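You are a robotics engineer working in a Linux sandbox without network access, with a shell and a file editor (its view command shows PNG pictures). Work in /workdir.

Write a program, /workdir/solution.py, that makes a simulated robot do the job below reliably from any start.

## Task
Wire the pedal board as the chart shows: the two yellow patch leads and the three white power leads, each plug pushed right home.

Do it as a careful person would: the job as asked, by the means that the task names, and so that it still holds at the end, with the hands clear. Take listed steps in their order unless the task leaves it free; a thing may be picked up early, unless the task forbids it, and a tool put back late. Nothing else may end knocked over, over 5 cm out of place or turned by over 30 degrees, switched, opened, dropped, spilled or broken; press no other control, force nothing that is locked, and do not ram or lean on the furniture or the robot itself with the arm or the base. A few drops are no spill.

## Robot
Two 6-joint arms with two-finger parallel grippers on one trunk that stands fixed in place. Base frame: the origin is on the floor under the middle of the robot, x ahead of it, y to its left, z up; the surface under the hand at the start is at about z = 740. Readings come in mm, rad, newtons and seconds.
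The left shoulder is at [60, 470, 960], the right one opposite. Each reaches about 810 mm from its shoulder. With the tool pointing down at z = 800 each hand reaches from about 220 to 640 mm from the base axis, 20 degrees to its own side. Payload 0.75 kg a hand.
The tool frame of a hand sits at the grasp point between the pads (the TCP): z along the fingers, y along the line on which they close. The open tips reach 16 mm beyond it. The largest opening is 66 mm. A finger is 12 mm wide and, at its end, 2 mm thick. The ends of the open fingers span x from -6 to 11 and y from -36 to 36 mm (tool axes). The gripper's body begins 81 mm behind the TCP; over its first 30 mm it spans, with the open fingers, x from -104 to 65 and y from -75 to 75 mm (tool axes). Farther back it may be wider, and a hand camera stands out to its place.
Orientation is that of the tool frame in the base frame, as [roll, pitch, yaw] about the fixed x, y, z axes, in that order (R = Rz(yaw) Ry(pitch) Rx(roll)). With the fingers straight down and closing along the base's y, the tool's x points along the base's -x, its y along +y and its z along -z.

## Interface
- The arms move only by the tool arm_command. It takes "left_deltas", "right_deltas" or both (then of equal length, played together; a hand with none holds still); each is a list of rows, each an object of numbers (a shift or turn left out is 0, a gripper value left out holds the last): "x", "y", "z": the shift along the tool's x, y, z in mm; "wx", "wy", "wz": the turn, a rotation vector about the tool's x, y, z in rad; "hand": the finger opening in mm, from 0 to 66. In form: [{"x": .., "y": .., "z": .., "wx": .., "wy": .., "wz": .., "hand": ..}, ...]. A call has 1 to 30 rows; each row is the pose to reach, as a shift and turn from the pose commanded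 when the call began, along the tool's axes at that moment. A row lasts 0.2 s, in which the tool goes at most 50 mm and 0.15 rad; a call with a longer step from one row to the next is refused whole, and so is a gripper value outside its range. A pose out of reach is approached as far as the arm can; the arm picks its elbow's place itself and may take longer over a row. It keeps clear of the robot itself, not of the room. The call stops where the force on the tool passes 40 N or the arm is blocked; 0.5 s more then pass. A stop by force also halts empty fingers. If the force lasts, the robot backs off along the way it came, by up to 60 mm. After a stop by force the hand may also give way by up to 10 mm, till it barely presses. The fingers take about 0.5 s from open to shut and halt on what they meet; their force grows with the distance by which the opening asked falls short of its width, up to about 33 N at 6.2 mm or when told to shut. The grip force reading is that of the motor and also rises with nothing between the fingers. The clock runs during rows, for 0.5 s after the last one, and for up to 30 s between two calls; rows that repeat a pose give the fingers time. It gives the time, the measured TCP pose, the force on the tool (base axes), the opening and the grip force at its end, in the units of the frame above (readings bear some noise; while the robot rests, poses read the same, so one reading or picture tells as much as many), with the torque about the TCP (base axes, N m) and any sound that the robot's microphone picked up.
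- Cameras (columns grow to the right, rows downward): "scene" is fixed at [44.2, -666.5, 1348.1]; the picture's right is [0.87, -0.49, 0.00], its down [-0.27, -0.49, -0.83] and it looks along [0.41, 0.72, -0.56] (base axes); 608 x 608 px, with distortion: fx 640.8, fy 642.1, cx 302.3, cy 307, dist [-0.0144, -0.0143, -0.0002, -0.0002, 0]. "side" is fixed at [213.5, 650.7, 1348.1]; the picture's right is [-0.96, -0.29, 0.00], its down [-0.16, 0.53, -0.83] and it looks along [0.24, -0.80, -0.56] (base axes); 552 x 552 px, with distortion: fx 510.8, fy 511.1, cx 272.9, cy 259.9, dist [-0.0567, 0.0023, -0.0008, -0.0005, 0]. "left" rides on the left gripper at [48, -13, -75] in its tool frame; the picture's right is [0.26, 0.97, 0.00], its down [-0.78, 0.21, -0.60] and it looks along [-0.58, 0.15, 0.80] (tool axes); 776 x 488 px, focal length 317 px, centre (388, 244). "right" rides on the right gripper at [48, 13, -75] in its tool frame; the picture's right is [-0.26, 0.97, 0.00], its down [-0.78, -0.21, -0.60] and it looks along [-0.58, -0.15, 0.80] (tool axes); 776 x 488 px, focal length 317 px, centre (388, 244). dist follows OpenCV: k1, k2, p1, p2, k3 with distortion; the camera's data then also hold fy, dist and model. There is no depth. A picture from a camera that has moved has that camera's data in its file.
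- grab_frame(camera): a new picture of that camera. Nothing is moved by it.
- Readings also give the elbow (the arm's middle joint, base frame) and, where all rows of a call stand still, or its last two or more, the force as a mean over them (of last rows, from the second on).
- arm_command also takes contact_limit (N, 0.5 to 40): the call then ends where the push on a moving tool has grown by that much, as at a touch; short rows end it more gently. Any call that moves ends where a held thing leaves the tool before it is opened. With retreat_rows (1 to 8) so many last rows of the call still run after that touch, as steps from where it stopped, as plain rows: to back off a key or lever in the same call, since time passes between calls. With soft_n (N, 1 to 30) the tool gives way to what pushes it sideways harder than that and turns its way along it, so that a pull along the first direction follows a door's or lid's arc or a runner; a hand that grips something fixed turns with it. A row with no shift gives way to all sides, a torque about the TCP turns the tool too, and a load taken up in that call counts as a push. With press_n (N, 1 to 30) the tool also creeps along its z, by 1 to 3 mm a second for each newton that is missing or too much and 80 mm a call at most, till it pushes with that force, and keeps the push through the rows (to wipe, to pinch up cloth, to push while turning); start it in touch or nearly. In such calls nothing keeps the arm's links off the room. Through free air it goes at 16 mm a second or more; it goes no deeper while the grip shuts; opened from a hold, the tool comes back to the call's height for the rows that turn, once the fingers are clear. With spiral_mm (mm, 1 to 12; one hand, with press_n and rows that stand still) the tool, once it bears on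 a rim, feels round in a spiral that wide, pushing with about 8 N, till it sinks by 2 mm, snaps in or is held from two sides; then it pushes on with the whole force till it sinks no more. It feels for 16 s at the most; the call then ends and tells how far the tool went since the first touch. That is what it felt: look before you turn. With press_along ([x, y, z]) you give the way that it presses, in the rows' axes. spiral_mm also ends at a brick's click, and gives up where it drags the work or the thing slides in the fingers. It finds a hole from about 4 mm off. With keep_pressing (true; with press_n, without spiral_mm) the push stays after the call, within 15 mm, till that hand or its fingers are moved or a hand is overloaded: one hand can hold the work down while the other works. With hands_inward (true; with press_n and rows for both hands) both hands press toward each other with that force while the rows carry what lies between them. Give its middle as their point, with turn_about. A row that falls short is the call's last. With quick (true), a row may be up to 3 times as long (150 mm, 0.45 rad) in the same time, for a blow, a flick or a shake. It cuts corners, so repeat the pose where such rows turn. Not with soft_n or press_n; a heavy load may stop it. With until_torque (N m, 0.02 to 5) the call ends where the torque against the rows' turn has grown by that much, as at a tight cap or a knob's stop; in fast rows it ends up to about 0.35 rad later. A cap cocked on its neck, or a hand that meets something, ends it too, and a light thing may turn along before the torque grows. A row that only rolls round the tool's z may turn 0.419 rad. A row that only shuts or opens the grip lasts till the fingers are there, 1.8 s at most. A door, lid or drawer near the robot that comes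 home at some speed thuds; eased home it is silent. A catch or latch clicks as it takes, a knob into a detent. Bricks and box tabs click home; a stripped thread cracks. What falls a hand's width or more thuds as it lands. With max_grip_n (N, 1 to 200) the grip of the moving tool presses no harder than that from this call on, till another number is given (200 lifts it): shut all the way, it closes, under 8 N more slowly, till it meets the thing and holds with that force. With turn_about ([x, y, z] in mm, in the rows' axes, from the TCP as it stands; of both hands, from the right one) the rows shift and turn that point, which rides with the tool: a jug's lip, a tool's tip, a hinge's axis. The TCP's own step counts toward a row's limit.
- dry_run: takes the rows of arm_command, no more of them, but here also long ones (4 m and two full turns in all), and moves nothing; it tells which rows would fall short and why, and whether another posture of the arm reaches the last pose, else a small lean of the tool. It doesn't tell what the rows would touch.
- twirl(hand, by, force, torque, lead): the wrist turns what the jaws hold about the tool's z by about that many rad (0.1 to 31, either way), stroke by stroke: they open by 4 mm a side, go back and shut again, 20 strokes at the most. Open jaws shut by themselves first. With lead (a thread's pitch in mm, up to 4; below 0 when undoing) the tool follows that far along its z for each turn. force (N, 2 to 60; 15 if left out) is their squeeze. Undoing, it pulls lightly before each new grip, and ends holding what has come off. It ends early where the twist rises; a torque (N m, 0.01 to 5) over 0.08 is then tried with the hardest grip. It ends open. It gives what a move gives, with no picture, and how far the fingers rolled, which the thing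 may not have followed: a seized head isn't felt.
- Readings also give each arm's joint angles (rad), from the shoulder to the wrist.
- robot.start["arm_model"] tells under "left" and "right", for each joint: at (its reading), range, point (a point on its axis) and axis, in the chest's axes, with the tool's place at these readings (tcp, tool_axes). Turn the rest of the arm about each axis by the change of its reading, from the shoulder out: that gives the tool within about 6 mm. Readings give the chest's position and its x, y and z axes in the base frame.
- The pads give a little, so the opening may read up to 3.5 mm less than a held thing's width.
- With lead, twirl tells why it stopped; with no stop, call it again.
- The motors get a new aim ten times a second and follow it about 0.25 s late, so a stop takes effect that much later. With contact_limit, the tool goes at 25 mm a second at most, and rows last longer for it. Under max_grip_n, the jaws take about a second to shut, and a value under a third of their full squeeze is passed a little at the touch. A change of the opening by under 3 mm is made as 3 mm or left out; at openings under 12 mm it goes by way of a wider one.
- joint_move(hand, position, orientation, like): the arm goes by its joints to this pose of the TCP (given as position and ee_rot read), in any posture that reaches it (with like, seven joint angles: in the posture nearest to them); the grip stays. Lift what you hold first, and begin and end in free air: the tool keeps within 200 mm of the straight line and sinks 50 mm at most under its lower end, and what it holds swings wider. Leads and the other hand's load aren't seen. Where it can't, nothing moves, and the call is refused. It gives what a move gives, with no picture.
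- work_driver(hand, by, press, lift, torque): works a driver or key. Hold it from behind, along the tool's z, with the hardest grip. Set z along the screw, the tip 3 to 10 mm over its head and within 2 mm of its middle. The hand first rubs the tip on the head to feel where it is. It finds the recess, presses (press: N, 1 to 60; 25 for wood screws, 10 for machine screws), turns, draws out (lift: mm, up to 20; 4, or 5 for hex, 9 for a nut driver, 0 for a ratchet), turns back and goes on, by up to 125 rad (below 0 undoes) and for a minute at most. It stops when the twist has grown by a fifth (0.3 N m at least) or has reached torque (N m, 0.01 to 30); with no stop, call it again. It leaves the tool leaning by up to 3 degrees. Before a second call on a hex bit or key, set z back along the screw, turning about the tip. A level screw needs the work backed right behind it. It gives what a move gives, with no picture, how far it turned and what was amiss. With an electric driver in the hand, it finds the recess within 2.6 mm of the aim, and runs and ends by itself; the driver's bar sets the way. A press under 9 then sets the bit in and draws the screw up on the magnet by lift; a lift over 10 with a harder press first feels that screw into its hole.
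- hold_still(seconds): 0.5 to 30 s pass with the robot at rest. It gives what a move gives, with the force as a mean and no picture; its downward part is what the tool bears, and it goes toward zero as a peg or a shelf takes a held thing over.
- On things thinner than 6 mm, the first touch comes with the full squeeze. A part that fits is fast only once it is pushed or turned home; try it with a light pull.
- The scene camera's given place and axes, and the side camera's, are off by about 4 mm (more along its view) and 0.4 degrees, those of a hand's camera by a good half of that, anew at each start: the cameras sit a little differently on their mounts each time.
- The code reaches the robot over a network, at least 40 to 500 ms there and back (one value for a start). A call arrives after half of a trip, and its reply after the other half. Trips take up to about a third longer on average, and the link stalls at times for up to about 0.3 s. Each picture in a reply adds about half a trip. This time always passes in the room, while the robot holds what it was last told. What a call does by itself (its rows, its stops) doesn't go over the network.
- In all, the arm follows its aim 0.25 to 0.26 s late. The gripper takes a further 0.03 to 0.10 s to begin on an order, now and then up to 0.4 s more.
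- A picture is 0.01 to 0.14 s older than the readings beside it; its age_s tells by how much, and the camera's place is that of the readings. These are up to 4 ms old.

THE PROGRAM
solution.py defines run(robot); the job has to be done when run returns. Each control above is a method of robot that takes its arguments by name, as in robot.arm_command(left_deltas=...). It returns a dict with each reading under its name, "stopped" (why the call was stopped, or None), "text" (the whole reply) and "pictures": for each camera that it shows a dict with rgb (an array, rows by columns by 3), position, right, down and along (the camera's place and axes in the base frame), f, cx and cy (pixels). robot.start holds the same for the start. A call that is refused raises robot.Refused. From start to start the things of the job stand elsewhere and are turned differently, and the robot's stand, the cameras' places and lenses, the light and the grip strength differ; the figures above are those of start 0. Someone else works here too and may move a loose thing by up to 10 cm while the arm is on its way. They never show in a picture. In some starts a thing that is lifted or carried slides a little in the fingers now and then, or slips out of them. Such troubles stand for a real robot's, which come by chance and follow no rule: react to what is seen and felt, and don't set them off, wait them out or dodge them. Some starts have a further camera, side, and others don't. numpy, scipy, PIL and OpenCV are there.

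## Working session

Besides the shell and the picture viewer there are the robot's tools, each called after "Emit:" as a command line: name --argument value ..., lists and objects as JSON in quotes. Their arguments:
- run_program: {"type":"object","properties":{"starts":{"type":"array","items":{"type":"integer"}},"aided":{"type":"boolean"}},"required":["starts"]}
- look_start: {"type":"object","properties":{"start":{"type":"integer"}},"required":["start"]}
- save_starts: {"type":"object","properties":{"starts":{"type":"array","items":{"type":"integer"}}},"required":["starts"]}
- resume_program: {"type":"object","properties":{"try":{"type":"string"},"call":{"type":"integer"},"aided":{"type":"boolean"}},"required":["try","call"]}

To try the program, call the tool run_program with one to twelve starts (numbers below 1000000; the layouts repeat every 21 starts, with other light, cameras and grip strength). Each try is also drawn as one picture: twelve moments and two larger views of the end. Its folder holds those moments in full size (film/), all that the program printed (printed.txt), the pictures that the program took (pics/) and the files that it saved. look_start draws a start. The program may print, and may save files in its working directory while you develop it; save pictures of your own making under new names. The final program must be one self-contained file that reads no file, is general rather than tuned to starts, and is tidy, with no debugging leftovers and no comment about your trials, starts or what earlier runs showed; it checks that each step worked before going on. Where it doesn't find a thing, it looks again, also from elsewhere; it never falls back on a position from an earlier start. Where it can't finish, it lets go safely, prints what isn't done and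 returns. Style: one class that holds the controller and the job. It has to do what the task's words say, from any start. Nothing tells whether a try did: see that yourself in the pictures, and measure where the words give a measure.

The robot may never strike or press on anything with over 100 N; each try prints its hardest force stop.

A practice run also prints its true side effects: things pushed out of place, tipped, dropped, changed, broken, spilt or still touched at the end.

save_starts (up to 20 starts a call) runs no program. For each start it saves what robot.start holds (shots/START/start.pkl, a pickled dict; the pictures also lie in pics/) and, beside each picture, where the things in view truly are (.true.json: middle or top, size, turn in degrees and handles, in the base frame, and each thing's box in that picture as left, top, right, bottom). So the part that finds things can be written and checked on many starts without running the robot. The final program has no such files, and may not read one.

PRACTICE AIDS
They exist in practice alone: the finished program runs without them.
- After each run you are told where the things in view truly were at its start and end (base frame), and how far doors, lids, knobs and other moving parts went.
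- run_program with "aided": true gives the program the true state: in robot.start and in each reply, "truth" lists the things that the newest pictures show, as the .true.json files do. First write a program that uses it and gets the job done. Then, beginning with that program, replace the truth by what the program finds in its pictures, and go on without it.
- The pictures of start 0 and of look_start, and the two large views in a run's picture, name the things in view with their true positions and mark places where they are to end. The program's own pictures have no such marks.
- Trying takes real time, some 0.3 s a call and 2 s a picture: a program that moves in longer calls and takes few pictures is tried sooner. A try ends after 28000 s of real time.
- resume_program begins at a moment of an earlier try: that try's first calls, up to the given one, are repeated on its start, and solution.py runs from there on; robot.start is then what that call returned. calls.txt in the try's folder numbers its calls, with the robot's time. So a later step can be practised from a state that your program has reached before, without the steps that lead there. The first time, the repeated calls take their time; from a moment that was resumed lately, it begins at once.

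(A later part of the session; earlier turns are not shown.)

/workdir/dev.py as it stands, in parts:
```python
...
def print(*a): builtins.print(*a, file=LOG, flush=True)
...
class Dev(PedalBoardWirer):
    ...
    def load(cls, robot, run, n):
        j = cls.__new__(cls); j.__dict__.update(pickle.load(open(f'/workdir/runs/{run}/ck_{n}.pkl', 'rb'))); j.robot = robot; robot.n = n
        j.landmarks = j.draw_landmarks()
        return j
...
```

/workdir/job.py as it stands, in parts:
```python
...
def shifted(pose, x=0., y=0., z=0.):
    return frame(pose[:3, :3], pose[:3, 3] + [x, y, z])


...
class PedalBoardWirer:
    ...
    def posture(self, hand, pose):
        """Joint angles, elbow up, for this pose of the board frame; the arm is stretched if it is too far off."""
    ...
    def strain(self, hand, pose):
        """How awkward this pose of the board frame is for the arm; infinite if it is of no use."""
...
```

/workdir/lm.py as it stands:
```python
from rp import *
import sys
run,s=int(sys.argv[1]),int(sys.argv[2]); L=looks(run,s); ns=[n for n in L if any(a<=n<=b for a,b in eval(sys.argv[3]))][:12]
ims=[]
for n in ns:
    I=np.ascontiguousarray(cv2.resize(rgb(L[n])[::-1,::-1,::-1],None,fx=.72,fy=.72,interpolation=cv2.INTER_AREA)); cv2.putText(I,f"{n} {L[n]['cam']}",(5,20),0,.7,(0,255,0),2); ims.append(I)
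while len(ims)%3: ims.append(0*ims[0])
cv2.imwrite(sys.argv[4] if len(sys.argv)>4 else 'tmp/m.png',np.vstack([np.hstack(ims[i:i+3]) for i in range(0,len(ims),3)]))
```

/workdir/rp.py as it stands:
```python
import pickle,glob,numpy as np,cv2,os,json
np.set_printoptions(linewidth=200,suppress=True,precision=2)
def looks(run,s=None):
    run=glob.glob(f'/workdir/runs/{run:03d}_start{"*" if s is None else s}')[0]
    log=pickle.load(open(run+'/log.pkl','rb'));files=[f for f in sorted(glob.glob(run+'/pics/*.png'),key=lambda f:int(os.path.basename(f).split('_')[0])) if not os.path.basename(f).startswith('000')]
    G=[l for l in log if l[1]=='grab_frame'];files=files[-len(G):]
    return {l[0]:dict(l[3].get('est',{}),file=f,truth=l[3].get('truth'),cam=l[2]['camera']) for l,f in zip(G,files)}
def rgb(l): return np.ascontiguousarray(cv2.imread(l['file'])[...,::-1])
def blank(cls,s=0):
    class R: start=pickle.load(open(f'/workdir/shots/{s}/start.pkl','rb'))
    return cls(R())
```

Emit:
run_program --starts '[589,600,601,603,604,606,607,608,610,621,615,611]' --aided true

```text
start 589: the program ran to its end; ended at 876 s after 436 calls; force stops 0; side effects: none; picture: runs/040_start589/film.png
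truly, at the start (base frame, mm): yellow patch lead middle [315.0, 102.0, 743.0]; yellow patch plug middle [426.0, 83.0, 747.0], turned 68.0 degrees; yellow patch plug middle [408.0, 38.0, 747.0], turned 68.0 degrees; yellow patch lead middle [301.0, -116.0, 743.0]; yellow patch plug middle [412.0, -98.0, 747.0], turned 87.0 degrees; yellow patch plug middle [409.0, -146.0, 747.0], turned 87.0 degrees; white power lead middle [271.0, 186.0, 742.0]; white power plug middle [384.0, 184.0, 745.0], turned 77.0 degrees; white power plug middle [373.0, 138.0, 745.0], turned 77.0 degrees; white power lead middle [315.0, -39.0, 742.0]; white power plug middle [425.0, -11.0, 745.0], turned 92.0 degrees; white power plug middle [426.0, -59.0, 745.0], turned 92.0 degrees; white power lead middle [313.0, -239.0, 742.0]; white power plug middle [426.0, -237.0, 745.0], turned 79.0 degrees; white power plug middle [416.0, -284.0, 745.0], turned 79.0 degrees; pedal board middle [559.0, -19.0, 782.0], turned -85.0 degrees
truly, at the end (base frame, mm): yellow patch lead middle [398.0, 34.0, 762.0]; yellow patch plug middle [487.0, 130.0, 786.0], turned 95.0 degrees; yellow patch plug middle [502.0, -49.0, 786.0], turned 95.0 degrees; yellow patch lead middle [410.0, -148.0, 760.0]; yellow patch plug middle [509.0, -129.0, 786.0], turned 95.0 degrees; yellow patch plug middle [513.0, -179.0, 786.0], turned 95.0 degrees; white power lead middle [371.0, 115.0, 764.0]; white power plug middle [474.0, 169.0, 786.0], turned 95.0 degrees; white power plug middle [481.0, 79.0, 786.0], turned 95.0 degrees; white power lead middle [386.0, -54.0, 761.0]; white power plug middle [488.0, 0.0, 786.0], turned 95.0 degrees; white power plug middle [496.0, -90.0, 786.0], turned 95.0 degrees; white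 power lead middle [409.0, -96.0, 769.0]; white power plug middle [485.0, 39.0, 786.0], turned 95.0 degrees; white power plug middle [507.0, -219.0, 786.0], turned 94.0 degrees; red-tipped pole piece middle [330.0, 355.0, 754.0], turned -90.0 degrees
truly, parts that move: brown flat box left front ear turns from 90 (shut) to 0 (open) degrees: -0 at the start, -0 to -0 on the way, -0 at the end

start 600: the program ran to its end; ended at 742 s after 424 calls; force stops 0; side effects: none; picture: runs/040_start600/film.png
truly, at the start (base frame, mm): yellow patch lead middle [288.0, 64.0, 743.0]; yellow patch plug middle [390.0, 113.0, 747.0], turned 103.0 degrees; yellow patch plug middle [401.0, 67.0, 747.0], turned 103.0 degrees; yellow patch lead middle [309.0, -95.0, 746.0]; yellow patch plug middle [417.0, -128.0, 747.0], turned 60.0 degrees; yellow patch plug middle [394.0, -171.0, 747.0], turned 60.0 degrees; white power lead middle [354.0, 197.0, 742.0]; white power plug middle [440.0, 271.0, 745.0], turned 118.0 degrees; white power plug middle [462.0, 229.0, 745.0], turned 118.0 degrees; white power lead middle [305.0, -79.0, 742.0]; white power plug middle [402.0, -21.0, 745.0], turned 111.0 degrees; white power plug middle [415.0, -62.0, 745.0], turned 104.0 degrees; white power lead middle [359.0, -248.0, 742.0]; white power plug middle [471.0, -228.0, 745.0], turned 88.0 degrees; white power plug middle [469.0, -276.0, 745.0], turned 88.0 degrees; red-tipped pole piece middle [330.0, 355.0, 754.0], turned -90.0 degrees
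truly, at the end (base frame, mm): yellow patch lead middle [424.0, 63.0, 763.0]; yellow patch plug middle [517.0, 148.0, 786.0], turned 92.0 degrees; yellow patch plug middle [523.0, -32.0, 786.0], turned 92.0 degrees; yellow patch lead middle [417.0, -141.0, 767.0]; yellow patch plug middle [525.0, -112.0, 786.0], turned 92.0 degrees; yellow patch plug middle [527.0, -162.0, 786.0], turned 92.0 degrees; white power lead middle [400.0, 137.0, 764.0]; white power plug middle [506.0, 188.0, 786.0], turned 92.0 degrees; white power plug middle [509.0, 98.0, 786.0], turned 91.0 degrees; white power lead middle [406.0, -32.0, 762.0]; white power plug middle [511.0, 18.0, 786.0], turned 92.0 degrees; white power plug middle [514.0, -72.0, 786.0], turned 92.0 degrees; white power lead middle [427.0, -74.0, 770.0]; white power plug middle [510.0, 57.0, 786.0], turned 93.0 degrees; white power plug middle [518.0, -202.0, 786.0], turned 91.0 degrees; red-tipped pole piece middle [330.0, 355.0, 754.0], turned -90.0 degrees
truly, parts that move: brown flat box left front ear turns from 90 (shut) to 0 (open) degrees: -0 at the start, -0 to -0 on the way, -0 at the end

start 601: the program ran to its end; ended at 898 s after 444 calls; force stops 0; side effects: none; picture: runs/040_start601/film.png
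truly, at the start (base frame, mm): yellow patch lead middle [300.0, 238.0, 743.0]; yellow patch plug middle [413.0, 241.0, 747.0], turned 79.0 degrees; yellow patch plug middle [404.0, 194.0, 747.0], turned 79.0 degrees; yellow patch lead middle [353.0, 33.0, 743.0]; yellow patch plug middle [466.0, 19.0, 747.0], turned 70.0 degrees; yellow patch plug middle [449.0, -26.0, 747.0], turned 70.0 degrees; white power lead middle [341.0, 335.0, 742.0]; white power plug middle [442.0, 386.0, 745.0], turned 104.0 degrees; white power plug middle [454.0, 339.0, 745.0], turned 104.0 degrees; white power lead middle [350.0, 137.0, 742.0]; white power plug middle [462.0, 128.0, 745.0], turned 73.0 degrees; white power plug middle [448.0, 82.0, 745.0], turned 73.0 degrees; white power lead middle [338.0, -60.0, 742.0]; white power plug middle [450.0, -75.0, 745.0], turned 70.0 degrees; white power plug middle [434.0, -120.0, 745.0], turned 70.0 degrees; blue-tipped pole piece middle [416.0, 505.0, 754.0], turned -90.0 degrees
truly, at the end (base frame, mm): yellow patch lead middle [433.0, 154.0, 767.0]; yellow patch plug middle [523.0, 258.0, 786.0], turned 96.0 degrees; yellow patch plug middle [540.0, 79.0, 786.0], turned 95.0 degrees; yellow patch lead middle [446.0, -26.0, 760.0]; yellow patch plug middle [547.0, -1.0, 786.0], turned 95.0 degrees; yellow patch plug middle [552.0, -51.0, 786.0], turned 95.0 degrees; white power lead middle [407.0, 240.0, 764.0]; white power plug middle [509.0, 297.0, 786.0], turned 96.0 degrees; white power plug middle [517.0, 207.0, 786.0], turned 95.0 degrees; white power lead middle [430.0, 105.0, 763.0]; white power plug middle [525.0, 127.0, 786.0], turned 95.0 degrees; white power plug middle [533.0, 38.0, 786.0], turned 93.0 degrees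; white power lead middle [447.0, 31.0, 770.0]; white power plug middle [521.0, 167.0, 786.0], turned 96.0 degrees; white power plug middle [545.0, -92.0, 786.0], turned 95.0 degrees; brown flat box left front ear middle [410.0, -362.0, 741.0], turned to -0.0 degrees (shut 90.0, open 0.0)
truly, parts that move: brown flat box left front ear turns from 90 (shut) to 0 (open) degrees: -0 at the start, -0 to -0 on the way, -0 at the end; brown flat box inner wall turns from 90 (shut) to 0 (open) degrees: -0 at the start, -0 to -0 on the way, -0 at the end

start 603: the program ran to its end; ended at 751 s after 397 calls; force stops 0; side effects: none; picture: runs/040_start603/film.png
truly, at the start (base frame, mm): yellow patch lead middle [343.0, 67.0, 743.0]; yellow patch plug middle [453.0, 93.0, 747.0], turned 91.0 degrees; yellow patch plug middle [454.0, 46.0, 747.0], turned 91.0 degrees; yellow patch lead middle [346.0, -153.0, 743.0]; yellow patch plug middle [455.0, -122.0, 747.0], turned 93.0 degrees; yellow patch plug middle [457.0, -170.0, 747.0], turned 93.0 degrees; white power lead middle [282.0, 205.0, 742.0]; white power plug middle [391.0, 175.0, 745.0], turned 62.0 degrees; white power plug middle [369.0, 133.0, 745.0], turned 62.0 degrees; white power lead middle [363.0, -31.0, 742.0]; white power plug middle [476.0, -28.0, 745.0], turned 79.0 degrees; white power plug middle [467.0, -76.0, 745.0], turned 79.0 degrees; white power lead middle [260.0, -244.0, 742.0]; white power plug middle [373.0, -240.0, 745.0], turned 80.0 degrees; white power plug middle [364.0, -288.0, 745.0], turned 80.0 degrees; pedal board middle [579.0, -52.0, 782.0], turned -90.0 degrees
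truly, at the end (base frame, mm): yellow patch lead middle [421.0, 13.0, 768.0]; yellow patch plug middle [522.0, 103.0, 786.0], turned 90.0 degrees; yellow patch plug middle [521.0, -76.0, 786.0], turned 89.0 degrees; yellow patch lead middle [412.0, -182.0, 764.0]; yellow patch plug middle [520.0, -157.0, 786.0], turned 89.0 degrees; yellow patch plug middle [520.0, -207.0, 786.0], turned 90.0 degrees; white power lead middle [405.0, 96.0, 764.0]; white power plug middle [512.0, 144.0, 786.0], turned 90.0 degrees; white power plug middle [512.0, 54.0, 786.0], turned 90.0 degrees; white power lead middle [404.0, -65.0, 763.0]; white power plug middle [511.0, -26.0, 786.0], turned 89.0 degrees; white power plug middle [510.0, -116.0, 786.0], turned 90.0 degrees; white power lead middle [423.0, -114.0, 773.0]; white power plug middle [511.0, 14.0, 786.0], turned 90.0 degrees; white power plug middle [509.0, -246.0, 786.0], turned 89.0 degrees; red-tipped pole piece middle [330.0, 355.0, 754.0], turned -90.0 degrees
truly, parts that move: brown flat box left front ear turns from 90 (shut) to 0 (open) degrees: -0 at the start, -0 to -0 on the way, -0 at the end

start 604: the program ran to its end; ended at 1334 s after 675 calls; force stops 7, the hardest at 40 N; side effects: pb lead4 a is still touched; pb lead4 is still touched; picture: runs/040_start604/film.png
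truly, at the start (base frame, mm): yellow patch lead middle [310.0, 237.0, 743.0]; yellow patch plug middle [423.0, 244.0, 747.0], turned 82.0 degrees; yellow patch plug middle [416.0, 197.0, 747.0], turned 82.0 degrees; yellow patch lead middle [326.0, 61.0, 743.0]; yellow patch plug middle [438.0, 62.0, 747.0], turned 80.0 degrees; yellow patch plug middle [430.0, 15.0, 747.0], turned 76.0 degrees; white power lead middle [365.0, 414.0, 742.0]; white power plug middle [478.0, 414.0, 745.0], turned 78.0 degrees; white power plug middle [468.0, 367.0, 745.0], turned 78.0 degrees; white power lead middle [367.0, 126.0, 742.0]; white power plug middle [478.0, 146.0, 745.0], turned 88.0 degrees; white power plug middle [476.0, 98.0, 745.0], turned 88.0 degrees; white power lead middle [308.0, -14.0, 742.0]; white power plug middle [418.0, -41.0, 745.0], turned 65.0 degrees; white power plug middle [397.0, -84.0, 745.0], turned 62.0 degrees; pedal board middle [589.0, 160.0, 782.0], turned -93.0 degrees
truly, at the end (base frame, mm): yellow patch lead middle [441.0, 233.0, 762.0]; yellow patch plug middle [545.0, 319.0, 786.0], turned 86.0 degrees; yellow patch plug middle [532.0, 139.0, 786.0], turned 85.0 degrees; yellow patch lead middle [401.0, 59.0, 752.0]; yellow patch plug middle [526.0, 60.0, 786.0], turned 86.0 degrees; yellow patch plug middle [400.0, -75.0, 747.0], turned 16.0 degrees; white power lead middle [428.0, 323.0, 766.0]; white power plug middle [538.0, 359.0, 786.0], turned 86.0 degrees; white power plug middle [531.0, 270.0, 786.0], turned 86.0 degrees; white power lead middle [371.0, 136.0, 880.0]; white power plug middle [344.0, 141.0, 1014.0], turned 62.0 degrees; white power plug middle [519.0, 100.0, 786.0], turned 86.0 degrees; white power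 lead middle [362.0, -17.0, 742.0]; white power plug middle [488.0, -37.0, 746.0], turned 72.0 degrees; white power plug middle [416.0, -118.0, 745.0], turned 51.0 degrees; brown flat box left front ear middle [410.0, -362.0, 741.0], turned to -0.0 degrees (shut 90.0, open 0.0)
truly, parts that move: brown flat box left front ear turns from 90 (shut) to 0 (open) degrees: -0 at the start, -0 to -0 on the way, -0 at the end; brown flat box inner wall turns from 90 (shut) to 0 (open) degrees: -0 at the start, -0 to -0 on the way, -0 at the end

start 606: the program ran to its end; ended at 1032 s after 496 calls; force stops 0; side effects: none; picture: runs/040_start606/film.png
truly, at the start (base frame, mm): yellow patch lead middle [345.0, 250.0, 743.0]; yellow patch plug middle [461.0, 251.0, 747.0], turned 66.0 degrees; yellow patch plug middle [442.0, 208.0, 747.0], turned 66.0 degrees; yellow patch lead middle [282.0, 87.0, 744.0]; yellow patch plug middle [392.0, 113.0, 747.0], turned 91.0 degrees; yellow patch plug middle [393.0, 65.0, 747.0], turned 91.0 degrees; white power lead middle [270.0, 289.0, 742.0]; white power plug middle [383.0, 281.0, 745.0], turned 74.0 degrees; white power plug middle [369.0, 235.0, 745.0], turned 74.0 degrees; white power lead middle [354.0, 112.0, 742.0]; white power plug middle [465.0, 134.0, 745.0], turned 89.0 degrees; white power plug middle [465.0, 86.0, 745.0], turned 89.0 degrees; white power lead middle [366.0, -19.0, 742.0]; white power plug middle [478.0, -36.0, 745.0], turned 69.0 degrees; white power plug middle [460.0, -81.0, 745.0], turned 69.0 degrees; pedal board middle [609.0, 153.0, 782.0], turned -82.0 degrees
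truly, at the end (base frame, mm): yellow patch lead middle [446.0, 186.0, 766.0]; yellow patch plug middle [530.0, 298.0, 786.0], turned 98.0 degrees; yellow patch plug middle [555.0, 120.0, 786.0], turned 98.0 degrees; yellow patch lead middle [462.0, -1.0, 768.0]; yellow patch plug middle [566.0, 40.0, 786.0], turned 98.0 degrees; yellow patch plug middle [573.0, -9.0, 786.0], turned 98.0 degrees; white power lead middle [414.0, 274.0, 765.0]; white power plug middle [514.0, 336.0, 786.0], turned 99.0 degrees; white power plug middle [526.0, 247.0, 786.0], turned 98.0 degrees; white power lead middle [438.0, 115.0, 760.0]; white power plug middle [538.0, 168.0, 786.0], turned 98.0 degrees; white power plug middle [550.0, 79.0, 785.0], turned 96.0 degrees; white power lead middle [465.0, 66.0, 768.0]; white power plug middle [532.0, 207.0, 786.0], turned 99.0 degrees; white power plug middle [568.0, -50.0, 786.0], turned 98.0 degrees; brown flat box left front ear middle [410.0, -362.0, 741.0], turned to -0.0 degrees (shut 90.0, open 0.0)
truly, parts that move: brown flat box inner wall turns from 90 (shut) to 0 (open) degrees: -0 at the start, -0 to -0 on the way, -0 at the end; brown flat box left front ear turns from 90 (shut) to 0 (open) degrees: -0 at the start, -0 to -0 on the way, -0 at the end

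start 607: the program ran to its end; ended at 921 s after 489 calls; force stops 0; side effects: none; picture: runs/040_start607/film.png
truly, at the start (base frame, mm): yellow patch lead middle [309.0, 155.0, 743.0]; yellow patch plug middle [422.0, 146.0, 747.0], turned 73.0 degrees; yellow patch plug middle [407.0, 100.0, 747.0], turned 73.0 degrees; yellow patch lead middle [353.0, -100.0, 743.0]; yellow patch plug middle [455.0, -49.0, 747.0], turned 104.0 degrees; yellow patch plug middle [466.0, -96.0, 747.0], turned 104.0 degrees; white power lead middle [323.0, 252.0, 742.0]; white power plug middle [435.0, 270.0, 745.0], turned 87.0 degrees; white power plug middle [432.0, 222.0, 745.0], turned 87.0 degrees; white power lead middle [371.0, 51.0, 742.0]; white power plug middle [483.0, 62.0, 745.0], turned 84.0 degrees; white power plug middle [478.0, 15.0, 745.0], turned 84.0 degrees; white power lead middle [330.0, -188.0, 742.0]; white power plug middle [436.0, -147.0, 745.0], turned 99.0 degrees; white power plug middle [443.0, -195.0, 745.0], turned 99.0 degrees; red-tipped pole piece middle [380.0, 405.0, 754.0], turned -90.0 degrees
truly, at the end (base frame, mm): yellow patch lead middle [426.0, 123.0, 763.0]; yellow patch plug middle [517.0, 217.0, 786.0], turned 91.0 degrees; yellow patch plug middle [520.0, 37.0, 786.0], turned 90.0 degrees; yellow patch lead middle [413.0, -68.0, 765.0]; yellow patch plug middle [521.0, -43.0, 786.0], turned 91.0 degrees; yellow patch plug middle [521.0, -93.0, 786.0], turned 91.0 degrees; white power lead middle [400.0, 210.0, 764.0]; white power plug middle [506.0, 257.0, 786.0], turned 91.0 degrees; white power plug middle [508.0, 167.0, 786.0], turned 91.0 degrees; white power lead middle [403.0, 49.0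, 762.0]; white power plug middle [509.0, 87.0, 786.0], turned 91.0 degrees; white power plug middle [510.0, -3.0, 786.0], turned 91.0 degrees; white power lead middle [428.0, -7.0, 781.0]; white power plug middle [512.0, -133.0, 786.0], turned -91.0 degrees; white power plug middle [508.0, 127.0, 786.0], turned 91.0 degrees; red-tipped pole piece middle [380.0, 405.0, 754.0], turned -90.0 degrees
truly, parts that move: brown flat box left front ear turns from 90 (shut) to 0 (open) degrees: -0 at the start, -0 to -0 on the way, -0 at the end

start 608: the program ran to its end; ended at 1071 s after 499 calls; force stops 0; side effects: none; picture: runs/040_start608/film.png
truly, at the start (base frame, mm): yellow patch lead middle [312.0, 9.0, 743.0]; yellow patch plug middle [399.0, 80.0, 747.0], turned 118.0 degrees; yellow patch plug middle [422.0, 38.0, 747.0], turned 118.0 degrees; yellow patch lead middle [264.0, -155.0, 743.0]; yellow patch plug middle [370.0, -115.0, 747.0], turned 98.0 degrees; yellow patch plug middle [377.0, -163.0, 747.0], turned 98.0 degrees; white power lead middle [287.0, 205.0, 742.0]; white power plug middle [400.0, 199.0, 745.0], turned 75.0 degrees; white power plug middle [388.0, 153.0, 745.0], turned 75.0 degrees; white power lead middle [279.0, -69.0, 742.0]; white power plug middle [381.0, -20.0, 745.0], turned 104.0 degrees; white power plug middle [392.0, -67.0, 745.0], turned 104.0 degrees; white power lead middle [332.0, -221.0, 742.0]; white power plug middle [444.0, -203.0, 745.0], turned 87.0 degrees; white power plug middle [441.0, -251.0, 745.0], turned 87.0 degrees; white rewound pickup middle [490.0, -413.0, 749.0], turned -6.0 degrees
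truly, at the end (base frame, mm): yellow patch lead middle [400.0, 24.0, 767.0]; yellow patch plug middle [497.0, 117.0, 786.0], turned 92.0 degrees; yellow patch plug middle [502.0, -63.0, 786.0], turned 91.0 degrees; yellow patch lead middle [397.0, -159.0, 765.0]; yellow patch plug middle [504.0, -143.0, 786.0], turned 91.0 degrees; yellow patch plug middle [505.0, -193.0, 786.0], turned 92.0 degrees; white power lead middle [380.0, 108.0, 764.0]; white power plug middle [486.0, 157.0, 786.0], turned 91.0 degrees; white power plug middle [488.0, 67.0, 786.0], turned 91.0 degrees; white power lead middle [385.0, -65.0, 763.0]; white power plug middle [491.0, -13.0, 786.0], turned 92.0 degrees; white power plug middle [493.0, -103.0, 786.0], turned 91.0 degrees; white power lead middle [406.0, -107.0, 770.0]; white power plug middle [489.0, 27.0, 786.0], turned 93.0 degrees; white power plug middle [496.0, -233.0, 786.0], turned 91.0 degrees; red-tipped pole piece middle [330.0, 355.0, 754.0], turned -90.0 degrees

start 610: the program ran to its end; ended at 891 s after 507 calls; force stops 1, the hardest at 40 N; side effects: none; picture: runs/040_start610/film.png
truly, at the start (base frame, mm): yellow patch lead middle [315.0, 102.0, 743.0]; yellow patch plug middle [426.0, 83.0, 747.0], turned 68.0 degrees; yellow patch plug middle [408.0, 38.0, 747.0], turned 68.0 degrees; yellow patch lead middle [301.0, -116.0, 743.0]; yellow patch plug middle [412.0, -98.0, 747.0], turned 87.0 degrees; yellow patch plug middle [409.0, -146.0, 747.0], turned 87.0 degrees; white power lead middle [271.0, 186.0, 742.0]; white power plug middle [384.0, 184.0, 745.0], turned 77.0 degrees; white power plug middle [373.0, 138.0, 745.0], turned 77.0 degrees; white power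 lead middle [315.0, -39.0, 742.0]; white power plug middle [425.0, -11.0, 745.0], turned 92.0 degrees; white power plug middle [426.0, -59.0, 745.0], turned 92.0 degrees; white power lead middle [313.0, -239.0, 742.0]; white power plug middle [426.0, -237.0, 745.0], turned 79.0 degrees; white power plug middle [416.0, -284.0, 745.0], turned 79.0 degrees; pedal board middle [559.0, -19.0, 782.0], turned -85.0 degrees
truly, at the end (base frame, mm): yellow patch lead middle [365.0, 9.0, 765.0]; yellow patch plug middle [430.0, 121.0, 786.0], turned 102.0 degrees; yellow patch plug middle [469.0, -55.0, 786.0], turned 102.0 degrees; yellow patch lead middle [386.0, -178.0, 765.0]; yellow patch plug middle [486.0, -133.0, 786.0], turned 102.0 degrees; yellow patch plug middle [497.0, -181.0, 786.0], turned 102.0 degrees; white power lead middle [317.0, 90.0, 766.0]; white power plug middle [412.0, 158.0, 786.0], turned 102.0 degrees; white power plug middle [431.0, 70.0, 786.0], turned 103.0 degrees; white power lead middle [353.0, -58.0, 761.0]; white power plug middle [448.0, -8.0, 786.0], turned 102.0 degrees; white power plug middle [468.0, -96.0, 786.0], turned 102.0 degrees; white power lead middle [382.0, -115.0, 771.0]; white power plug middle [440.0, 31.0, 786.0], turned 103.0 degrees; white power plug middle [496.0, -223.0, 785.0], turned 102.0 degrees; red-tipped pole piece middle [330.0, 355.0, 754.0], turned -90.0 degrees
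truly, parts that move: brown flat box left front ear turns from 90 (shut) to 0 (open) degrees: -0 at the start, -0 to -0 on the way, -0 at the end

start 621: the program ran to its end; ended at 1148 s after 537 calls; force stops 1, the hardest at 40 N; side effects: none; picture: runs/040_start621/film.png
truly, at the start (base frame, mm): yellow patch lead middle [288.0, 64.0, 743.0]; yellow patch plug middle [390.0, 113.0, 747.0], turned 103.0 degrees; yellow patch plug middle [401.0, 67.0, 747.0], turned 103.0 degrees; yellow patch lead middle [309.0, -95.0, 746.0]; yellow patch plug middle [417.0, -128.0, 747.0], turned 60.0 degrees; yellow patch plug middle [394.0, -171.0, 747.0], turned 60.0 degrees; white power lead middle [354.0, 197.0, 742.0]; white power plug middle [440.0, 271.0, 745.0], turned 118.0 degrees; white power plug middle [462.0, 229.0, 745.0], turned 118.0 degrees; white power lead middle [305.0, -79.0, 742.0]; white power plug middle [402.0, -21.0, 745.0], turned 111.0 degrees; white power plug middle [415.0, -62.0, 745.0], turned 104.0 degrees; white power lead middle [359.0, -248.0, 742.0]; white power plug middle [471.0, -228.0, 745.0], turned 88.0 degrees; white power plug middle [469.0, -276.0, 745.0], turned 88.0 degrees; red-tipped pole piece middle [330.0, 355.0, 754.0], turned -90.0 degrees
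truly, at the end (base frame, mm): yellow patch lead middle [413.0, 21.0, 756.0]; yellow patch plug middle [472.0, 133.0, 786.0], turned 99.0 degrees; yellow patch plug middle [499.0, -45.0, 786.0], turned 99.0 degrees; yellow patch lead middle [412.0, -152.0, 760.0]; yellow patch plug middle [512.0, -123.0, 786.0], turned 99.0 degrees; yellow patch plug middle [519.0, -173.0, 786.0], turned 99.0 degrees; white power lead middle [367.0, 125.0, 768.0]; white power plug middle [456.0, 171.0, 786.0], turned -82.0 degrees; white power plug middle [469.0, 83.0, 786.0], turned 98.0 degrees; white power lead middle [382.0, -54.0, 763.0]; white power plug middle [482.0, 3.0, 786.0], turned 99.0 degrees; white power plug middle [495.0, -85.0, 786.0], turned 99.0 degrees; white power lead middle [409.0, -98.0, 771.0]; white power plug middle [476.0, 43.0, 786.0], turned 99.0 degrees; white power plug middle [515.0, -214.0, 786.0], turned 98.0 degrees; red-tipped pole piece middle [330.0, 355.0, 754.0], turned -90.0 degrees
truly, parts that move: brown flat box left front ear turns from 90 (shut) to 0 (open) degrees: -0 at the start, -0 to -0 on the way, -0 at the end

start 615: the program ran to its end; ended at 903 s after 517 calls; force stops 0; side effects: none; picture: runs/040_start615/film.png
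truly, at the start (base frame, mm): yellow patch lead middle [268.0, 53.0, 743.0]; yellow patch plug middle [379.0, 73.0, 747.0], turned 88.0 degrees; yellow patch plug middle [378.0, 25.0, 747.0], turned 88.0 degrees; yellow patch lead middle [320.0, -217.0, 744.0]; yellow patch plug middle [400.0, -137.0, 747.0], turned 123.0 degrees; yellow patch plug middle [424.0, -176.0, 747.0], turned 124.0 degrees; white power lead middle [380.0, 122.0, 742.0]; white power plug middle [481.0, 85.0, 745.0], turned 68.0 degrees; white power plug middle [463.0, 41.0, 745.0], turned 68.0 degrees; white power lead middle [338.0, -24.0, 742.0]; white power plug middle [451.0, -36.0, 745.0], turned 72.0 degrees; white power plug middle [436.0, -82.0, 745.0], turned 72.0 degrees; white power lead middle [302.0, -252.0, 743.0]; white power plug middle [413.0, -242.0, 746.0], turned 84.0 degrees; white power plug middle [411.0, -279.0, 745.0], turned 87.0 degrees; blue-tipped pole piece middle [366.0, 355.0, 754.0], turned -90.0 degrees
truly, at the end (base frame, mm): yellow patch lead middle [441.0, 20.0, 766.0]; yellow patch plug middle [527.0, 101.0, 786.0], turned 89.0 degrees; yellow patch plug middle [523.0, -79.0, 786.0], turned 88.0 degrees; yellow patch lead middle [413.0, -178.0, 765.0]; yellow patch plug middle [521.0, -159.0, 786.0], turned 89.0 degrees; yellow patch plug middle [520.0, -209.0, 786.0], turned 89.0 degrees; white power lead middle [412.0, 103.0, 761.0]; white power plug middle [518.0, 141.0, 786.0], turned 89.0 degrees; white power plug middle [516.0, 51.0, 786.0], turned 89.0 degrees; white power lead middle [406.0, -67.0, 763.0]; white power plug middle [514.0, -29.0, 786.0], turned 89.0 degrees; white power plug middle [512.0, -119.0, 786.0], turned 88.0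 degrees; white power lead middle [426.0, -121.0, 772.0]; white power plug middle [515.0, 11.0, 786.0], turned 89.0 degrees; white power plug middle [509.0, -249.0, 786.0], turned 88.0 degrees; red-tipped pole piece middle [330.0, 355.0, 754.0], turned -90.0 degrees
truly, parts that move: brown flat box left front ear turns from 90 (shut) to 0 (open) degrees: -0 at the start, -0 to -0 on the way, -0 at the end

start 611: the program ran to its end; ended at 845 s after 491 calls; force stops 0; side effects: none; picture: runs/040_start611/film.png
truly, at the start (base frame, mm): yellow patch lead middle [308.0, 115.0, 743.0]; yellow patch plug middle [420.0, 131.0, 747.0], turned 86.0 degrees; yellow patch plug middle [417.0, 83.0, 747.0], turned 86.0 degrees; yellow patch lead middle [255.0, -135.0, 743.0]; yellow patch plug middle [366.0, -111.0, 747.0], turned 90.0 degrees; yellow patch plug middle [366.0, -159.0, 747.0], turned 90.0 degrees; white power lead middle [330.0, 210.0, 742.0]; white power plug middle [439.0, 241.0, 745.0], turned 94.0 degrees; white power plug middle [442.0, 193.0, 745.0], turned 94.0 degrees; white power lead middle [315.0, -15.0, 742.0]; white power plug middle [426.0, 7.0, 745.0], turned 89.0 degrees; white power plug middle [425.0, -41.0, 745.0], turned 89.0 degrees; white power lead middle [295.0, -275.0, 742.0]; white power plug middle [406.0, -254.0, 745.0], turned 88.0 degrees; white power plug middle [404.0, -302.0, 745.0], turned 88.0 degrees; pedal board middle [570.0, 7.0, 782.0], turned -86.0 degrees
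truly, at the end (base frame, mm): yellow patch lead middle [408.0, 61.0, 770.0]; yellow patch plug middle [502.0, 158.0, 786.0], turned 94.0 degrees; yellow patch plug middle [514.0, -21.0, 786.0], turned 93.0 degrees; yellow patch lead middle [448.0, -175.0, 779.0]; yellow patch plug middle [520.0, -101.0, 786.0], turned 94.0 degrees; yellow patch plug middle [522.0, -151.0, 786.0], turned 93.0 degrees; white power lead middle [385.0, 149.0, 763.0]; white power plug middle [489.0, 198.0, 786.0], turned 94.0 degrees; white power plug middle [495.0, 108.0, 786.0], turned 94.0 degrees; white power lead middle [397.0, -20.0, 764.0]; white power plug middle [501.0, 28.0, 786.0], turned 94.0 degrees; white power plug middle [507.0, -62.0, 786.0], turned 94.0 degrees; white power lead middle [428.0, -71.0, 786.0]; white power plug middle [498.0, 68.0, 786.0], turned -84.0 degrees; white power plug middle [515.0, -191.0, 786.0], turned 92.0 degrees; red-tipped pole piece middle [330.0, 355.0, 754.0], turned -90.0 degrees
truly, parts that move: brown flat box left front ear turns from 90 (shut) to 0 (open) degrees: -0 at the start, -0 to -0 on the way, -0 at the end
```

```bash
cd /workdir; for s in 604 610 621; do echo "== $s"; grep -v "^      F\|^     fit\|^! TEXT\|^      at\|^     seen\|forecast\|^Setback: stopped" runs/040_start$s/log.txt | sed 's/the force on the tool.*//; s/ corr.*board/ b/' | cut -c1-150 | awk '/! STOP/{n++} n>=1{k++} k<7' | tail -19; done
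```

```text
== 604
 LAY 228 [-132.8 -233.8 -39.0 5.2 0.0]
    look 234 left m=14 tcp [-98.2 1.8 142.8] b [8.4 120.6 -5.9] -65.5
    look 237 right m=12 tcp [-184.8 -215.5 140.1] b [8.4 120.6 -5.9] -65.5
  loose y[-132 -232 294]>-155 y[-111 75 -5]>155 y[-116 26 -4]>-25 w[-17 190 353]>195 w[-45 201 34]>105 w[-15 -4 18]>25 w[-36 -67 11]>-65 w[-20 -206 34
WIRE 237 CHORUS IN -25.0 real 924
    look 240 left m=19 tcp [-170.6 27.7 138.4] b [8.4 120.6 -5.7] -65.6
  clutter 240 0 pin 0
 PICK 240 left tilt 40 at [-115 27 -5]
    look 242 left m=6 tcp [-132.2 26.3 28.1] b [8.3 120.7 -5.7] -65.6
    look 244 left m=3 tcp [-133.0 29.1 -9.3] b [8.3 120.7 -5.7] -65.6
   picked 3.8 pitch 0 tilt 40 248 [-132.5 29.0 -24.6]  F [-17.3 11.8 24.1] w 21.4 0.0
! SETBACK 248 ['wire', 'wire', 'pick', 'pick', 'pinch']
Setback: something is in the way of the fingers
! STOP 249 stopped in row 1 (left hand): 
    look 253 left m=20 tcp [-168.9 73.2 142.3] b [8.3 120.7 -5.7] -65.7
    look 255 left m=14 tcp [-102.2 -2.5 138.5] b [8.3 120.7 -5.6] -65.8
  loose y[-132 -232 294]>-155 y[-111 75 -5]>155 y[-115 27 355]>-25 w[-17 190 353]>195 w[-45 201 35]>105 w[-15 -4 18]>25 w[-36 -67 11]>-65 w[-21 -206 3
WIRE 255 CHORUS IN -25.0 real 973
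    look 257 left m=19 tcp [-169.2 28.1 139.6] b [8.3 120.7 -5.6] -65.7
== 610
    look 182 left m=3 tcp [-57.2 154.9 10.7] b [-23.3 -66.1 3.8] 81.4
 PUSH True snap False n 7 max 16 roll 0 q [0.92 0.65 1.67 -1.04 0.70 1.79] 193 [14.7 -0.2 3.9] [0.0 0.1] F [-5.0 5.6 5.4] w 12.6 29.7
    look 194 left m=4 tcp [-34.4 155.1 15.0] b [-22.9 -66.4 3.9] 81.4
 PUSH True snap True n 10 max 25 roll 0 q [0.90 0.70 1.65 -1.19 0.70 1.89] 204 [33.0 0.7 0.1] [0.1 -0.1] F [-4.2 1.5 1.8] w 12.6 29.6
    look 209 right m=13 tcp [-113.9 22.2 135.0] b [-22.1 -66.0 3.8] 84.0
  loose w[-58 -194 1]>65 w[-10 -200 17]>-195 w[-51 23 -4]>25 w[-29 -52 353]>-65 w[-74 231 32]>195 w[-26 171 25]>105
WIRE 209 POWER 9 V 105.0 real 809
    look 212 left m=12 tcp [-102.7 163.9 139.9] b [-21.6 -65.4 3.7] 78.5
  clutter 212 108 pin 0
! SLIDE 212 POWER 9 V at [-29 171 26] site 10 skew 0 by [-51 3] tilt 50 strain 4.4 cpu 4.0
    look 214 left m=5 tcp [-104.8 134.1 26.3] b [-22.1 -65.0 3.5] 79.2
    look 216 left m=2 tcp [-54.3 157.8 -7.0] b [-22.1 -65.0 3.5] 79.0
   shut 219 miss [-1.7 -1.5 1.1] F [-5 5 5] w 18.5 -> 9.6 [0 1 3]
! STOP 222 stopped in row 7 (left hand): 
! SETBACK 222 ['wire', 'slide_out', 'release', 'go', 'go']
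  find_board 227 left True [-59.3 -70.4 3.5] 215.8
    look 227 left m=0 tcp [-50.1 235.6 141.4] b [-59.3 -70.4 3.5] 215.8
  loose w[-46 -187 -7]>65 w[0 -199 9]>-195 w[-9 27 348]>25 w[1 -50 345]>-65 w[-8 238 31]>195 w[-7 191 39]>105
WIRE 227 POWER 18 V 25.0 real 912
== 621
   picked 0.1 pitch 0 tilt 40 279 [-57.0 234.5 -28.3]  F [-2.7 2.9 2.0] w 9.6 33.4
    look 282 left m=11 tcp [-41.2 104.7 41.6] b [-0.5 -45.0 2.9] 42.4
    look 284 left m=3 tcp [-36.0 105.9 11.7] b [-0.6 -44.9 2.9] 42.4
 PUSH True snap True n 6 max 13 roll 0 q [0.88 0.77 1.44 -0.93 0.67 1.67] 293 [9.0 -0.1 -0.2] [0.6 -0.1] F [-8.7 6.8 6.5] w 9.6 32.8
    look 297 left m=9 tcp [-99.3 190.4 136.4] b [-0.6 -44.8 2.9] 42.2
  loose w[-37 176 45]>195 w[-21 -47 351]>25 w[-75 -56 12]>-65 w[-22 -197 351]>65 w[-52 -270 344]>-195
WIRE 297 FUZZ 9 V 195.0 real 1283
    look 299 left m=11 tcp [-100.5 164.4 139.2] b [-0.6 -44.8 3.0] 42.0
  clutter 299 53 pin 0
! SLIDE 299 FUZZ 9 V at [-37 176 44] site 10 skew 0 by [-35 0] tilt 50 strain 4.4 cpu 4.2
    look 301 left m=5 tcp [-97.8 116.3 26.2] b [-0.8 -44.8 3.1] 42.8
    look 303 left m=2 tcp [-61.5 151.5 -8.9] b [-0.8 -44.8 3.1] 43.0
   shut 308 miss [-1.2 -3.0 0.7] F [1 -6 1] w 19.0 -> 9.6 [2 -4 1]
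! STOP 311 stopped in row 8 (left hand): 
! SETBACK 311 ['wire', 'slide_out', 'release', 'go', 'go']
  find_board 316 left True [-30.4 -57.2 3.1] 172.5
    look 316 left m=0 tcp [-67.2 193.0 135.5] b [-30.4 -57.2 3.1] 172.5
RESEAT 316 FUZZ OUT 1.0907323465660514
 PICK 316 left tilt 40 at [-1 155 0]
```

```bash
cd /workdir && python3 - <<'EOF'
import pickle, glob, numpy as np
from job import *
np.set_printoptions(precision=2, suppress=True, linewidth=200)
for s, ck, a, b in ((610, 209, 217, 223), (621, 297, 306, 312)):
    j = PedalBoardWirer.__new__(PedalBoardWirer); j.__dict__.update(pickle.load(open(f'runs/040_start{s}/ck_{ck}.pkl','rb')))
    for n, name, kw, o in pickle.load(open(f'runs/040_start{s}/log.pkl', 'rb')):
        if a <= n <= b:
            g = o.get('go'); print(n, name, o['left_position'], o['left_contact_force'], o['left_grip_width'], g['tool'][:3, 3].round(0) if g else '', round(o['t'], 1))
            if g: T = g['tool']
    print([round(j.strain('left', shifted(T, *-w * T[:3, 2])), 1) for w in (0, 20, 40, 67)], j.posture('left', shifted(T, *-67 * T[:3, 2])))
EOF
grep "^! S\|^Setb" runs/040_start604/log.txt | sed 's/the force on the tool.*//' | cut -c1-120 | tail -32 | grep -v "^Setback: stopped"; python3 lm.py 40 610 "[(212,216)]" tmp/m.png; python3 lm.py 40 621 "[(299,303)]" tmp/m2.png; python3 -c "
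import cv2,numpy as np;cv2.imwrite('tmp/m.png',np.vstack([cv2.imread('tmp/m.png'),cv2.imread('tmp/m2.png')]))"
```

```text
217 arm_command [449.9, 130.9, 767.8] [-0.1, 2.6, 1.3] 18.9 [-44. 161. -23.] 392.6
218 arm_command [454.3, 134.7, 761.7] [-4.8, 4.8, 5.4] 18.5 [-40. 164. -29.] 393.9
219 arm_command [455.0, 134.2, 761.6] [0.3, 1.1, 2.6] 9.6  395.3
220 arm_command [425.4, 139.0, 765.8] [21.6, -14.4, -8.9] 9.6 [-68. 171. -25.] 397.6
221 arm_command [428.3, 136.5, 765.9] [1.4, -2.1, -2.5] 20.0  399.8
222 arm_command [390.7, 131.7, 771.6] [2.3, -2.7, -5.1] 20.7  402.2
223 arm_command [391.3, 129.9, 770.4] [-1.6, 2.1, -2.1] 30.0  403.4
[np.float64(0.0), np.float64(0.0), np.float64(0.0), np.float64(0.0)] [ 1.17  0.77  1.54 -0.96  1.21  2.22]
306 arm_command [475.5, 154.4, 756.6] [2.0, -4.9, -0.7] 18.8 [-44. 166. -29.] 664.3
307 arm_command [475.6, 154.5, 756.5] [1.3, -5.5, 1.3] 19.0 [-44. 166. -29.] 665.6
308 arm_command [475.7, 154.5, 756.6] [1.8, -4.0, 0.7] 9.6  667.3
309 arm_command [459.9, 160.1, 759.9] [25.4, -15.0, -8.1] 10.0 [-59. 172. -26.] 669.5
310 arm_command [456.9, 161.2, 758.8] [19.0, -10.3, -7.4] 22.4  670.8
311 arm_command [422.4, 145.2, 767.4] [5.6, -4.2, -10.3] 21.0  673.2
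312 arm_command [420.4, 146.3, 767.3] [-1.4, 1.1, -5.4] 30.0  674.6
[np.float64(0.0), np.float64(0.0), np.float64(0.0), np.float64(0.0)] [ 1.04  0.91  1.22 -0.83  1.42  2.18]
Setback: something is in the way of the fingers
! STOP 249 stopped in row 1 (left hand): 
! SETBACK 265 ['wire', 'wire', 'pick', 'pick', 'pinch']
Setback: something is in the way of the fingers
! SETBACK 322 ['wire', 'wire', 'pick', 'pick', 'pinch']
Setback: something is in the way of the fingers
! SETBACK 342 ['wire', 'wire', 'pick', 'pick', 'pinch']
Setback: something is in the way of the fingers
! STOP 343 stopped in row 1 (left hand): 
! STOP 364 stopped in row 1 (left hand): 
! SETBACK 364 ['wire', 'wire', 'pick', 'pick', 'pinch']
Setback: the fingers caught on something
! STOP 386 stopped in row 1 (left hand): 
! SETBACK 386 ['wire', 'wire', 'pick', 'pick', 'pinch']
Setback: the fingers caught on something
! SETBACK 459 ['advance', 'wire', 'wire', 'approach', 'see_hold']
Setback: the plug sits badly in the fingers
! SLIDE 474 POWER 9 V at [-53 199 36] site 0 skew 0 by [22 47] tilt 50 strain 0.9 cpu 3.1
! STOP 481 stopped in row 2 (left hand): 
! SETBACK 481 ['slide_out', 'pinch', 'settle', 'go', 'go']
! SETBACK 554 ['wire', 'wire', 'pick', 'pick', 'pinch']
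Setback: something is in the way of the fingers
! SETBACK 574 ['wire', 'wire', 'pick', 'pick', 'pinch']
Setback: something is in the way of the fingers
! STOP 575 stopped in row 1 (left hand): 
! SLIDE 619 POWER 18 V at [-32 -13 -2] site -19 skew 0 by [-25 1] tilt 20 strain 0.3 cpu 6.1
! SLIDE 639 POWER 18 V at [-51 -16 -3] site 10 skew 0 by [-25 1] tilt 40 strain 0.7 cpu 6.2
! SLIDE 661 POWER 18 V at [-65 -7 10] site -19 skew 0 by [-20 -29] tilt 0 strain 0.0 cpu 4.2
! STOP 670 stopped in row 1 (left hand): 
! SETBACK 670 ['advance', 'wire', 'wire', 'slide_out', 'pinch']
Setback: the fingers caught on something
```

View /workdir/tmp/m.png

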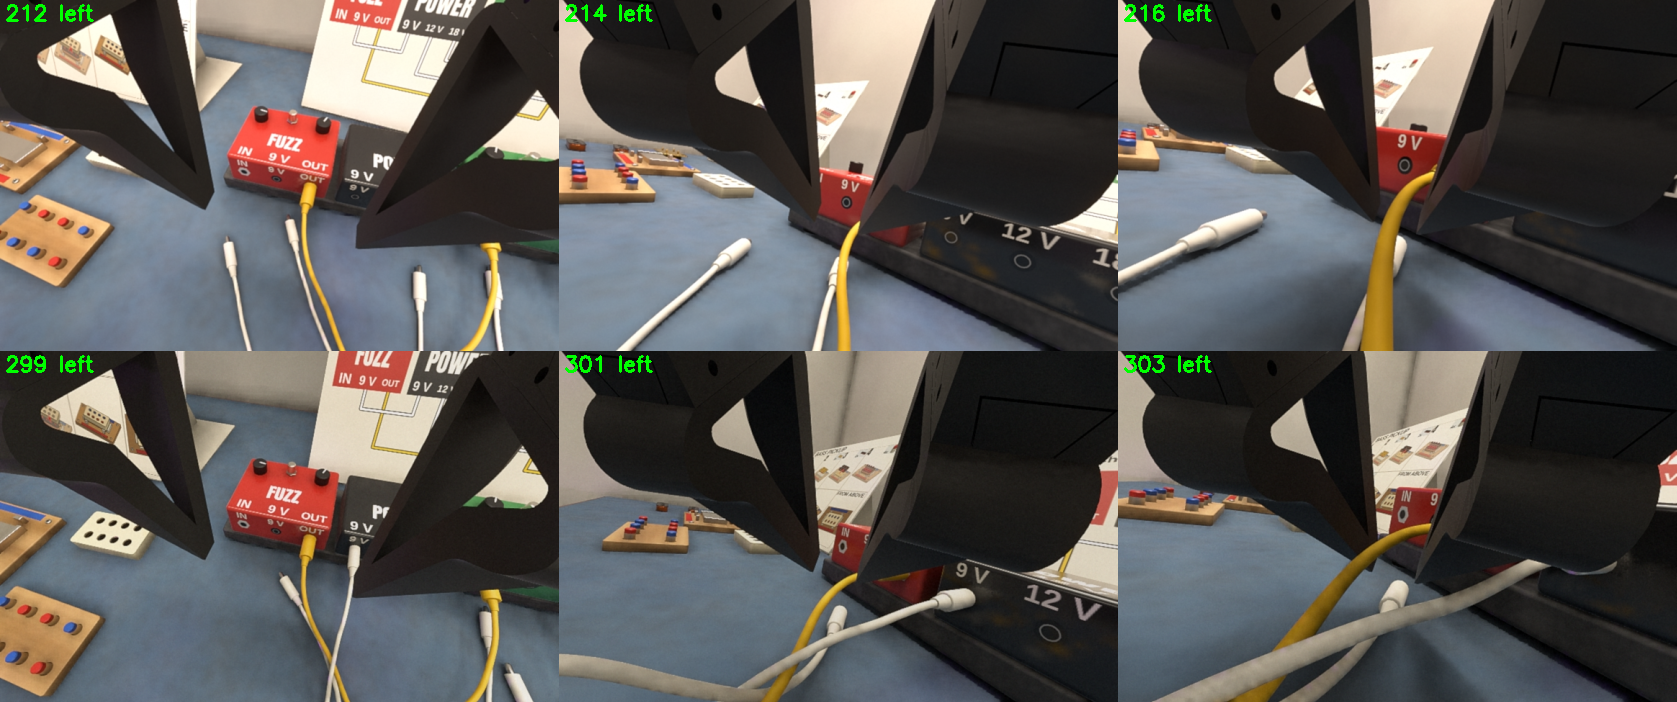

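```bash
cd /workdir && grep "fingers \(left\|right\)\|find_board" runs/040_start604/log.txt | head; grep "picked\|shut" runs/040_start604/log.txt | cut -c1-110 | head -24; echo; for d in runs/040_* runs/039_* runs/037_*; do grep -h "^  fingers" $d/log.txt | awk '{printf "%s %s | ", $2, $3}'; echo $(grep -h "picked" $d/log.txt | awk '$2<20{s+=$2;n++}END{printf "%.1f", s/n}') $(basename $d); done | sort -k2 -n | head -40 | awk '{print $2,$5,$7,$8}' | tr '\n' ';'
```

```text
  fingers left 0.36 [0.0 0.0 0.0] [0.0 0.0 0.0]
  find_board 3 left True [28.5 135.5 2.7] -23.4
  fingers right 0.94 [-2.2 -3.2 3.8] [2.7 0.6 0.2]
  find_board 4 right True [15.9 119.4 2.6] -80.5
  find_board 531 left False [12.0 122.1 -3.4] -82.5
   shut 23 miss [1.5 0.4 1.0] F [-3 0 1] w 19.0 -> 9.5 [-2 -0 0]
   picked -0.4 pitch 0 tilt 10 23 [-67.0 247.8 -29.2]  F [-2.0 -0.3 0.4] w 9.5 33.3
   shut 46 miss [2.3 -1.1 2.6] F [3 -4 8] w 19.0 -> 9.5 [3 -2 7]
   picked 2.1 pitch 0 tilt 30 46 [-53.6 -21.5 -25.9]  F [3.2 -2.3 6.6] w 9.5 32.9
   shut 65 miss [0.4 1.6 0.9] F [-3 -4 2] w 18.7 -> 9.5 [0 0 1]
   picked 0.3 pitch 0 tilt 30 65 [-106.9 -206.0 -27.7]  F [0.2 0.0 0.7] w 9.5 33.0
   shut 88 miss [-0.5 -1.0 2.6] F [-6 6 14] w 21.4 -> 12.6 [-2 2 12]
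   picked 2.2 pitch 0 tilt 20 88 [-105.0 -154.1 -25.9]  F [-2.6 2.1 12.0] w 12.6 33.4
   picked 3.5 pitch 0 tilt 40 111 [-109.7 -112.3 -24.9]  F [-2.8 0.7 10.7] w 22.1 0.1
   picked 3.6 pitch 0 tilt 40 131 [-108.2 -110.5 -24.8]  F [0.4 0.1 10.9] w 21.8 0.6
   shut 148 miss [0.1 -0.7 4.4] F [-9 13 17] w 20.7 -> 12.6 [-6 8 12]
   picked 4.1 pitch 0 tilt 40 148 [-109.7 -113.0 -24.3]  F [-7.0 7.7 11.5] w 12.6 33.1
   picked 5.9 pitch 0 tilt 30 187 [-138.1 -224.5 -22.1]  F [-3.4 6.6 15.8] w 21.8 0.4
   picked 5.7 pitch 0 tilt 30 205 [-137.9 -223.5 -22.3]  F [-6.1 9.9 18.6] w 22.1 0.4
   shut 224 miss [2.8 -1.7 6.3] F [-3 8 15] w 22.1 -> 12.6 [-4 6 14]
   picked 6.0 pitch 0 tilt 30 224 [-140.3 -226.4 -22.0]  F [-4.4 5.7 13.5] w 12.6 33.0
   picked 3.8 pitch 0 tilt 40 248 [-132.5 29.0 -24.6]  F [-17.3 11.8 24.1] w 21.4 0.0
   picked 3.6 pitch 0 tilt 40 265 [-130.8 28.6 -24.8]  F [-16.1 10.6 24.9] w 22.1 2.0
   shut 282 miss [1.0 -2.0 4.3] F [-16 10 25] w 23.1 -> 12.6 [-10 8 17]
   picked 3.9 pitch 0 tilt 40 282 [-130.5 26.3 -24.5]  F [-10.7 6.9 17.2] w 12.6 33.3
   picked 4.0 pitch 0 tilt 30 322 [-113.8 82.3 -24.0]  F [-8.4 5.3 16.9] w 21.8 0.0
   picked 3.8 pitch 0 tilt 30 342 [-113.9 82.6 -24.2]  F [-10.1 5.4 20.2] w 22.4 2.9
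   shut 364 miss [1.6 -1.3 4.4] F [-1 -1 17] w 22.1 -> 12.6 [-0 -0 3]
   picked 3.9 pitch 0 tilt 40 364 [-115.6 78.7 -24.5]  F [-0.1 -0.5 3.2] w 12.6 32.8

0.36 0.94 3.5 040_start604;0.57 1.0 0.2 039_start592;0.85 0.92 -0.2 037_start557;0.89 0.86 0.0 037_start581;0.89 0.88 0.2 040_start615;0.89 0.93 0.1 040_start610;0.89 0.93 0.2 037_start584;0.89 0.93 0.3 039_start597;0.89 0.93 0.4 040_start608;0.9 0.93 -0.1 037_start542;0.9 0.93 -0.1 039_start589;0.9 0.93 -0.2 040_start589;0.9 0.97 0.1 037_start563;0.9 0.99 -0.2 039_start596;0.9 0.99 -0.4 039_start598;0.92 0.96 right 0.99;0.92 0.92 -0.7 039_start594;0.92 0.96 -0.1 040_start607;0.92 0.99 0.1 037_start515;0.93 0.74 -0.7 040_start606;0.93 0.83 -0.1 037_start578;0.93 0.85 0.0 039_start591;0.93 0.86 -0.0 037_start539;0.93 0.86 0.9 040_start603;0.93 0.96 -0.2 037_start560;0.93 0.96 -0.6 039_start593;0.94 0.94 -0.4 037_start518;0.94 0.97 -0.2 040_start621;0.94 0.97 0.2 039_start590;0.96 0.97 0.8 039_start595;0.99 0.88 -0.3 037_start536;0.99 0.92 -0.0 037_start521;0.99 0.94 -0.1 040_start611;0.99 0.99 -0.0 040_start600;0.99 0.99 -0.1 039_start600;1.0 0.96 0.1 039_start588;
```

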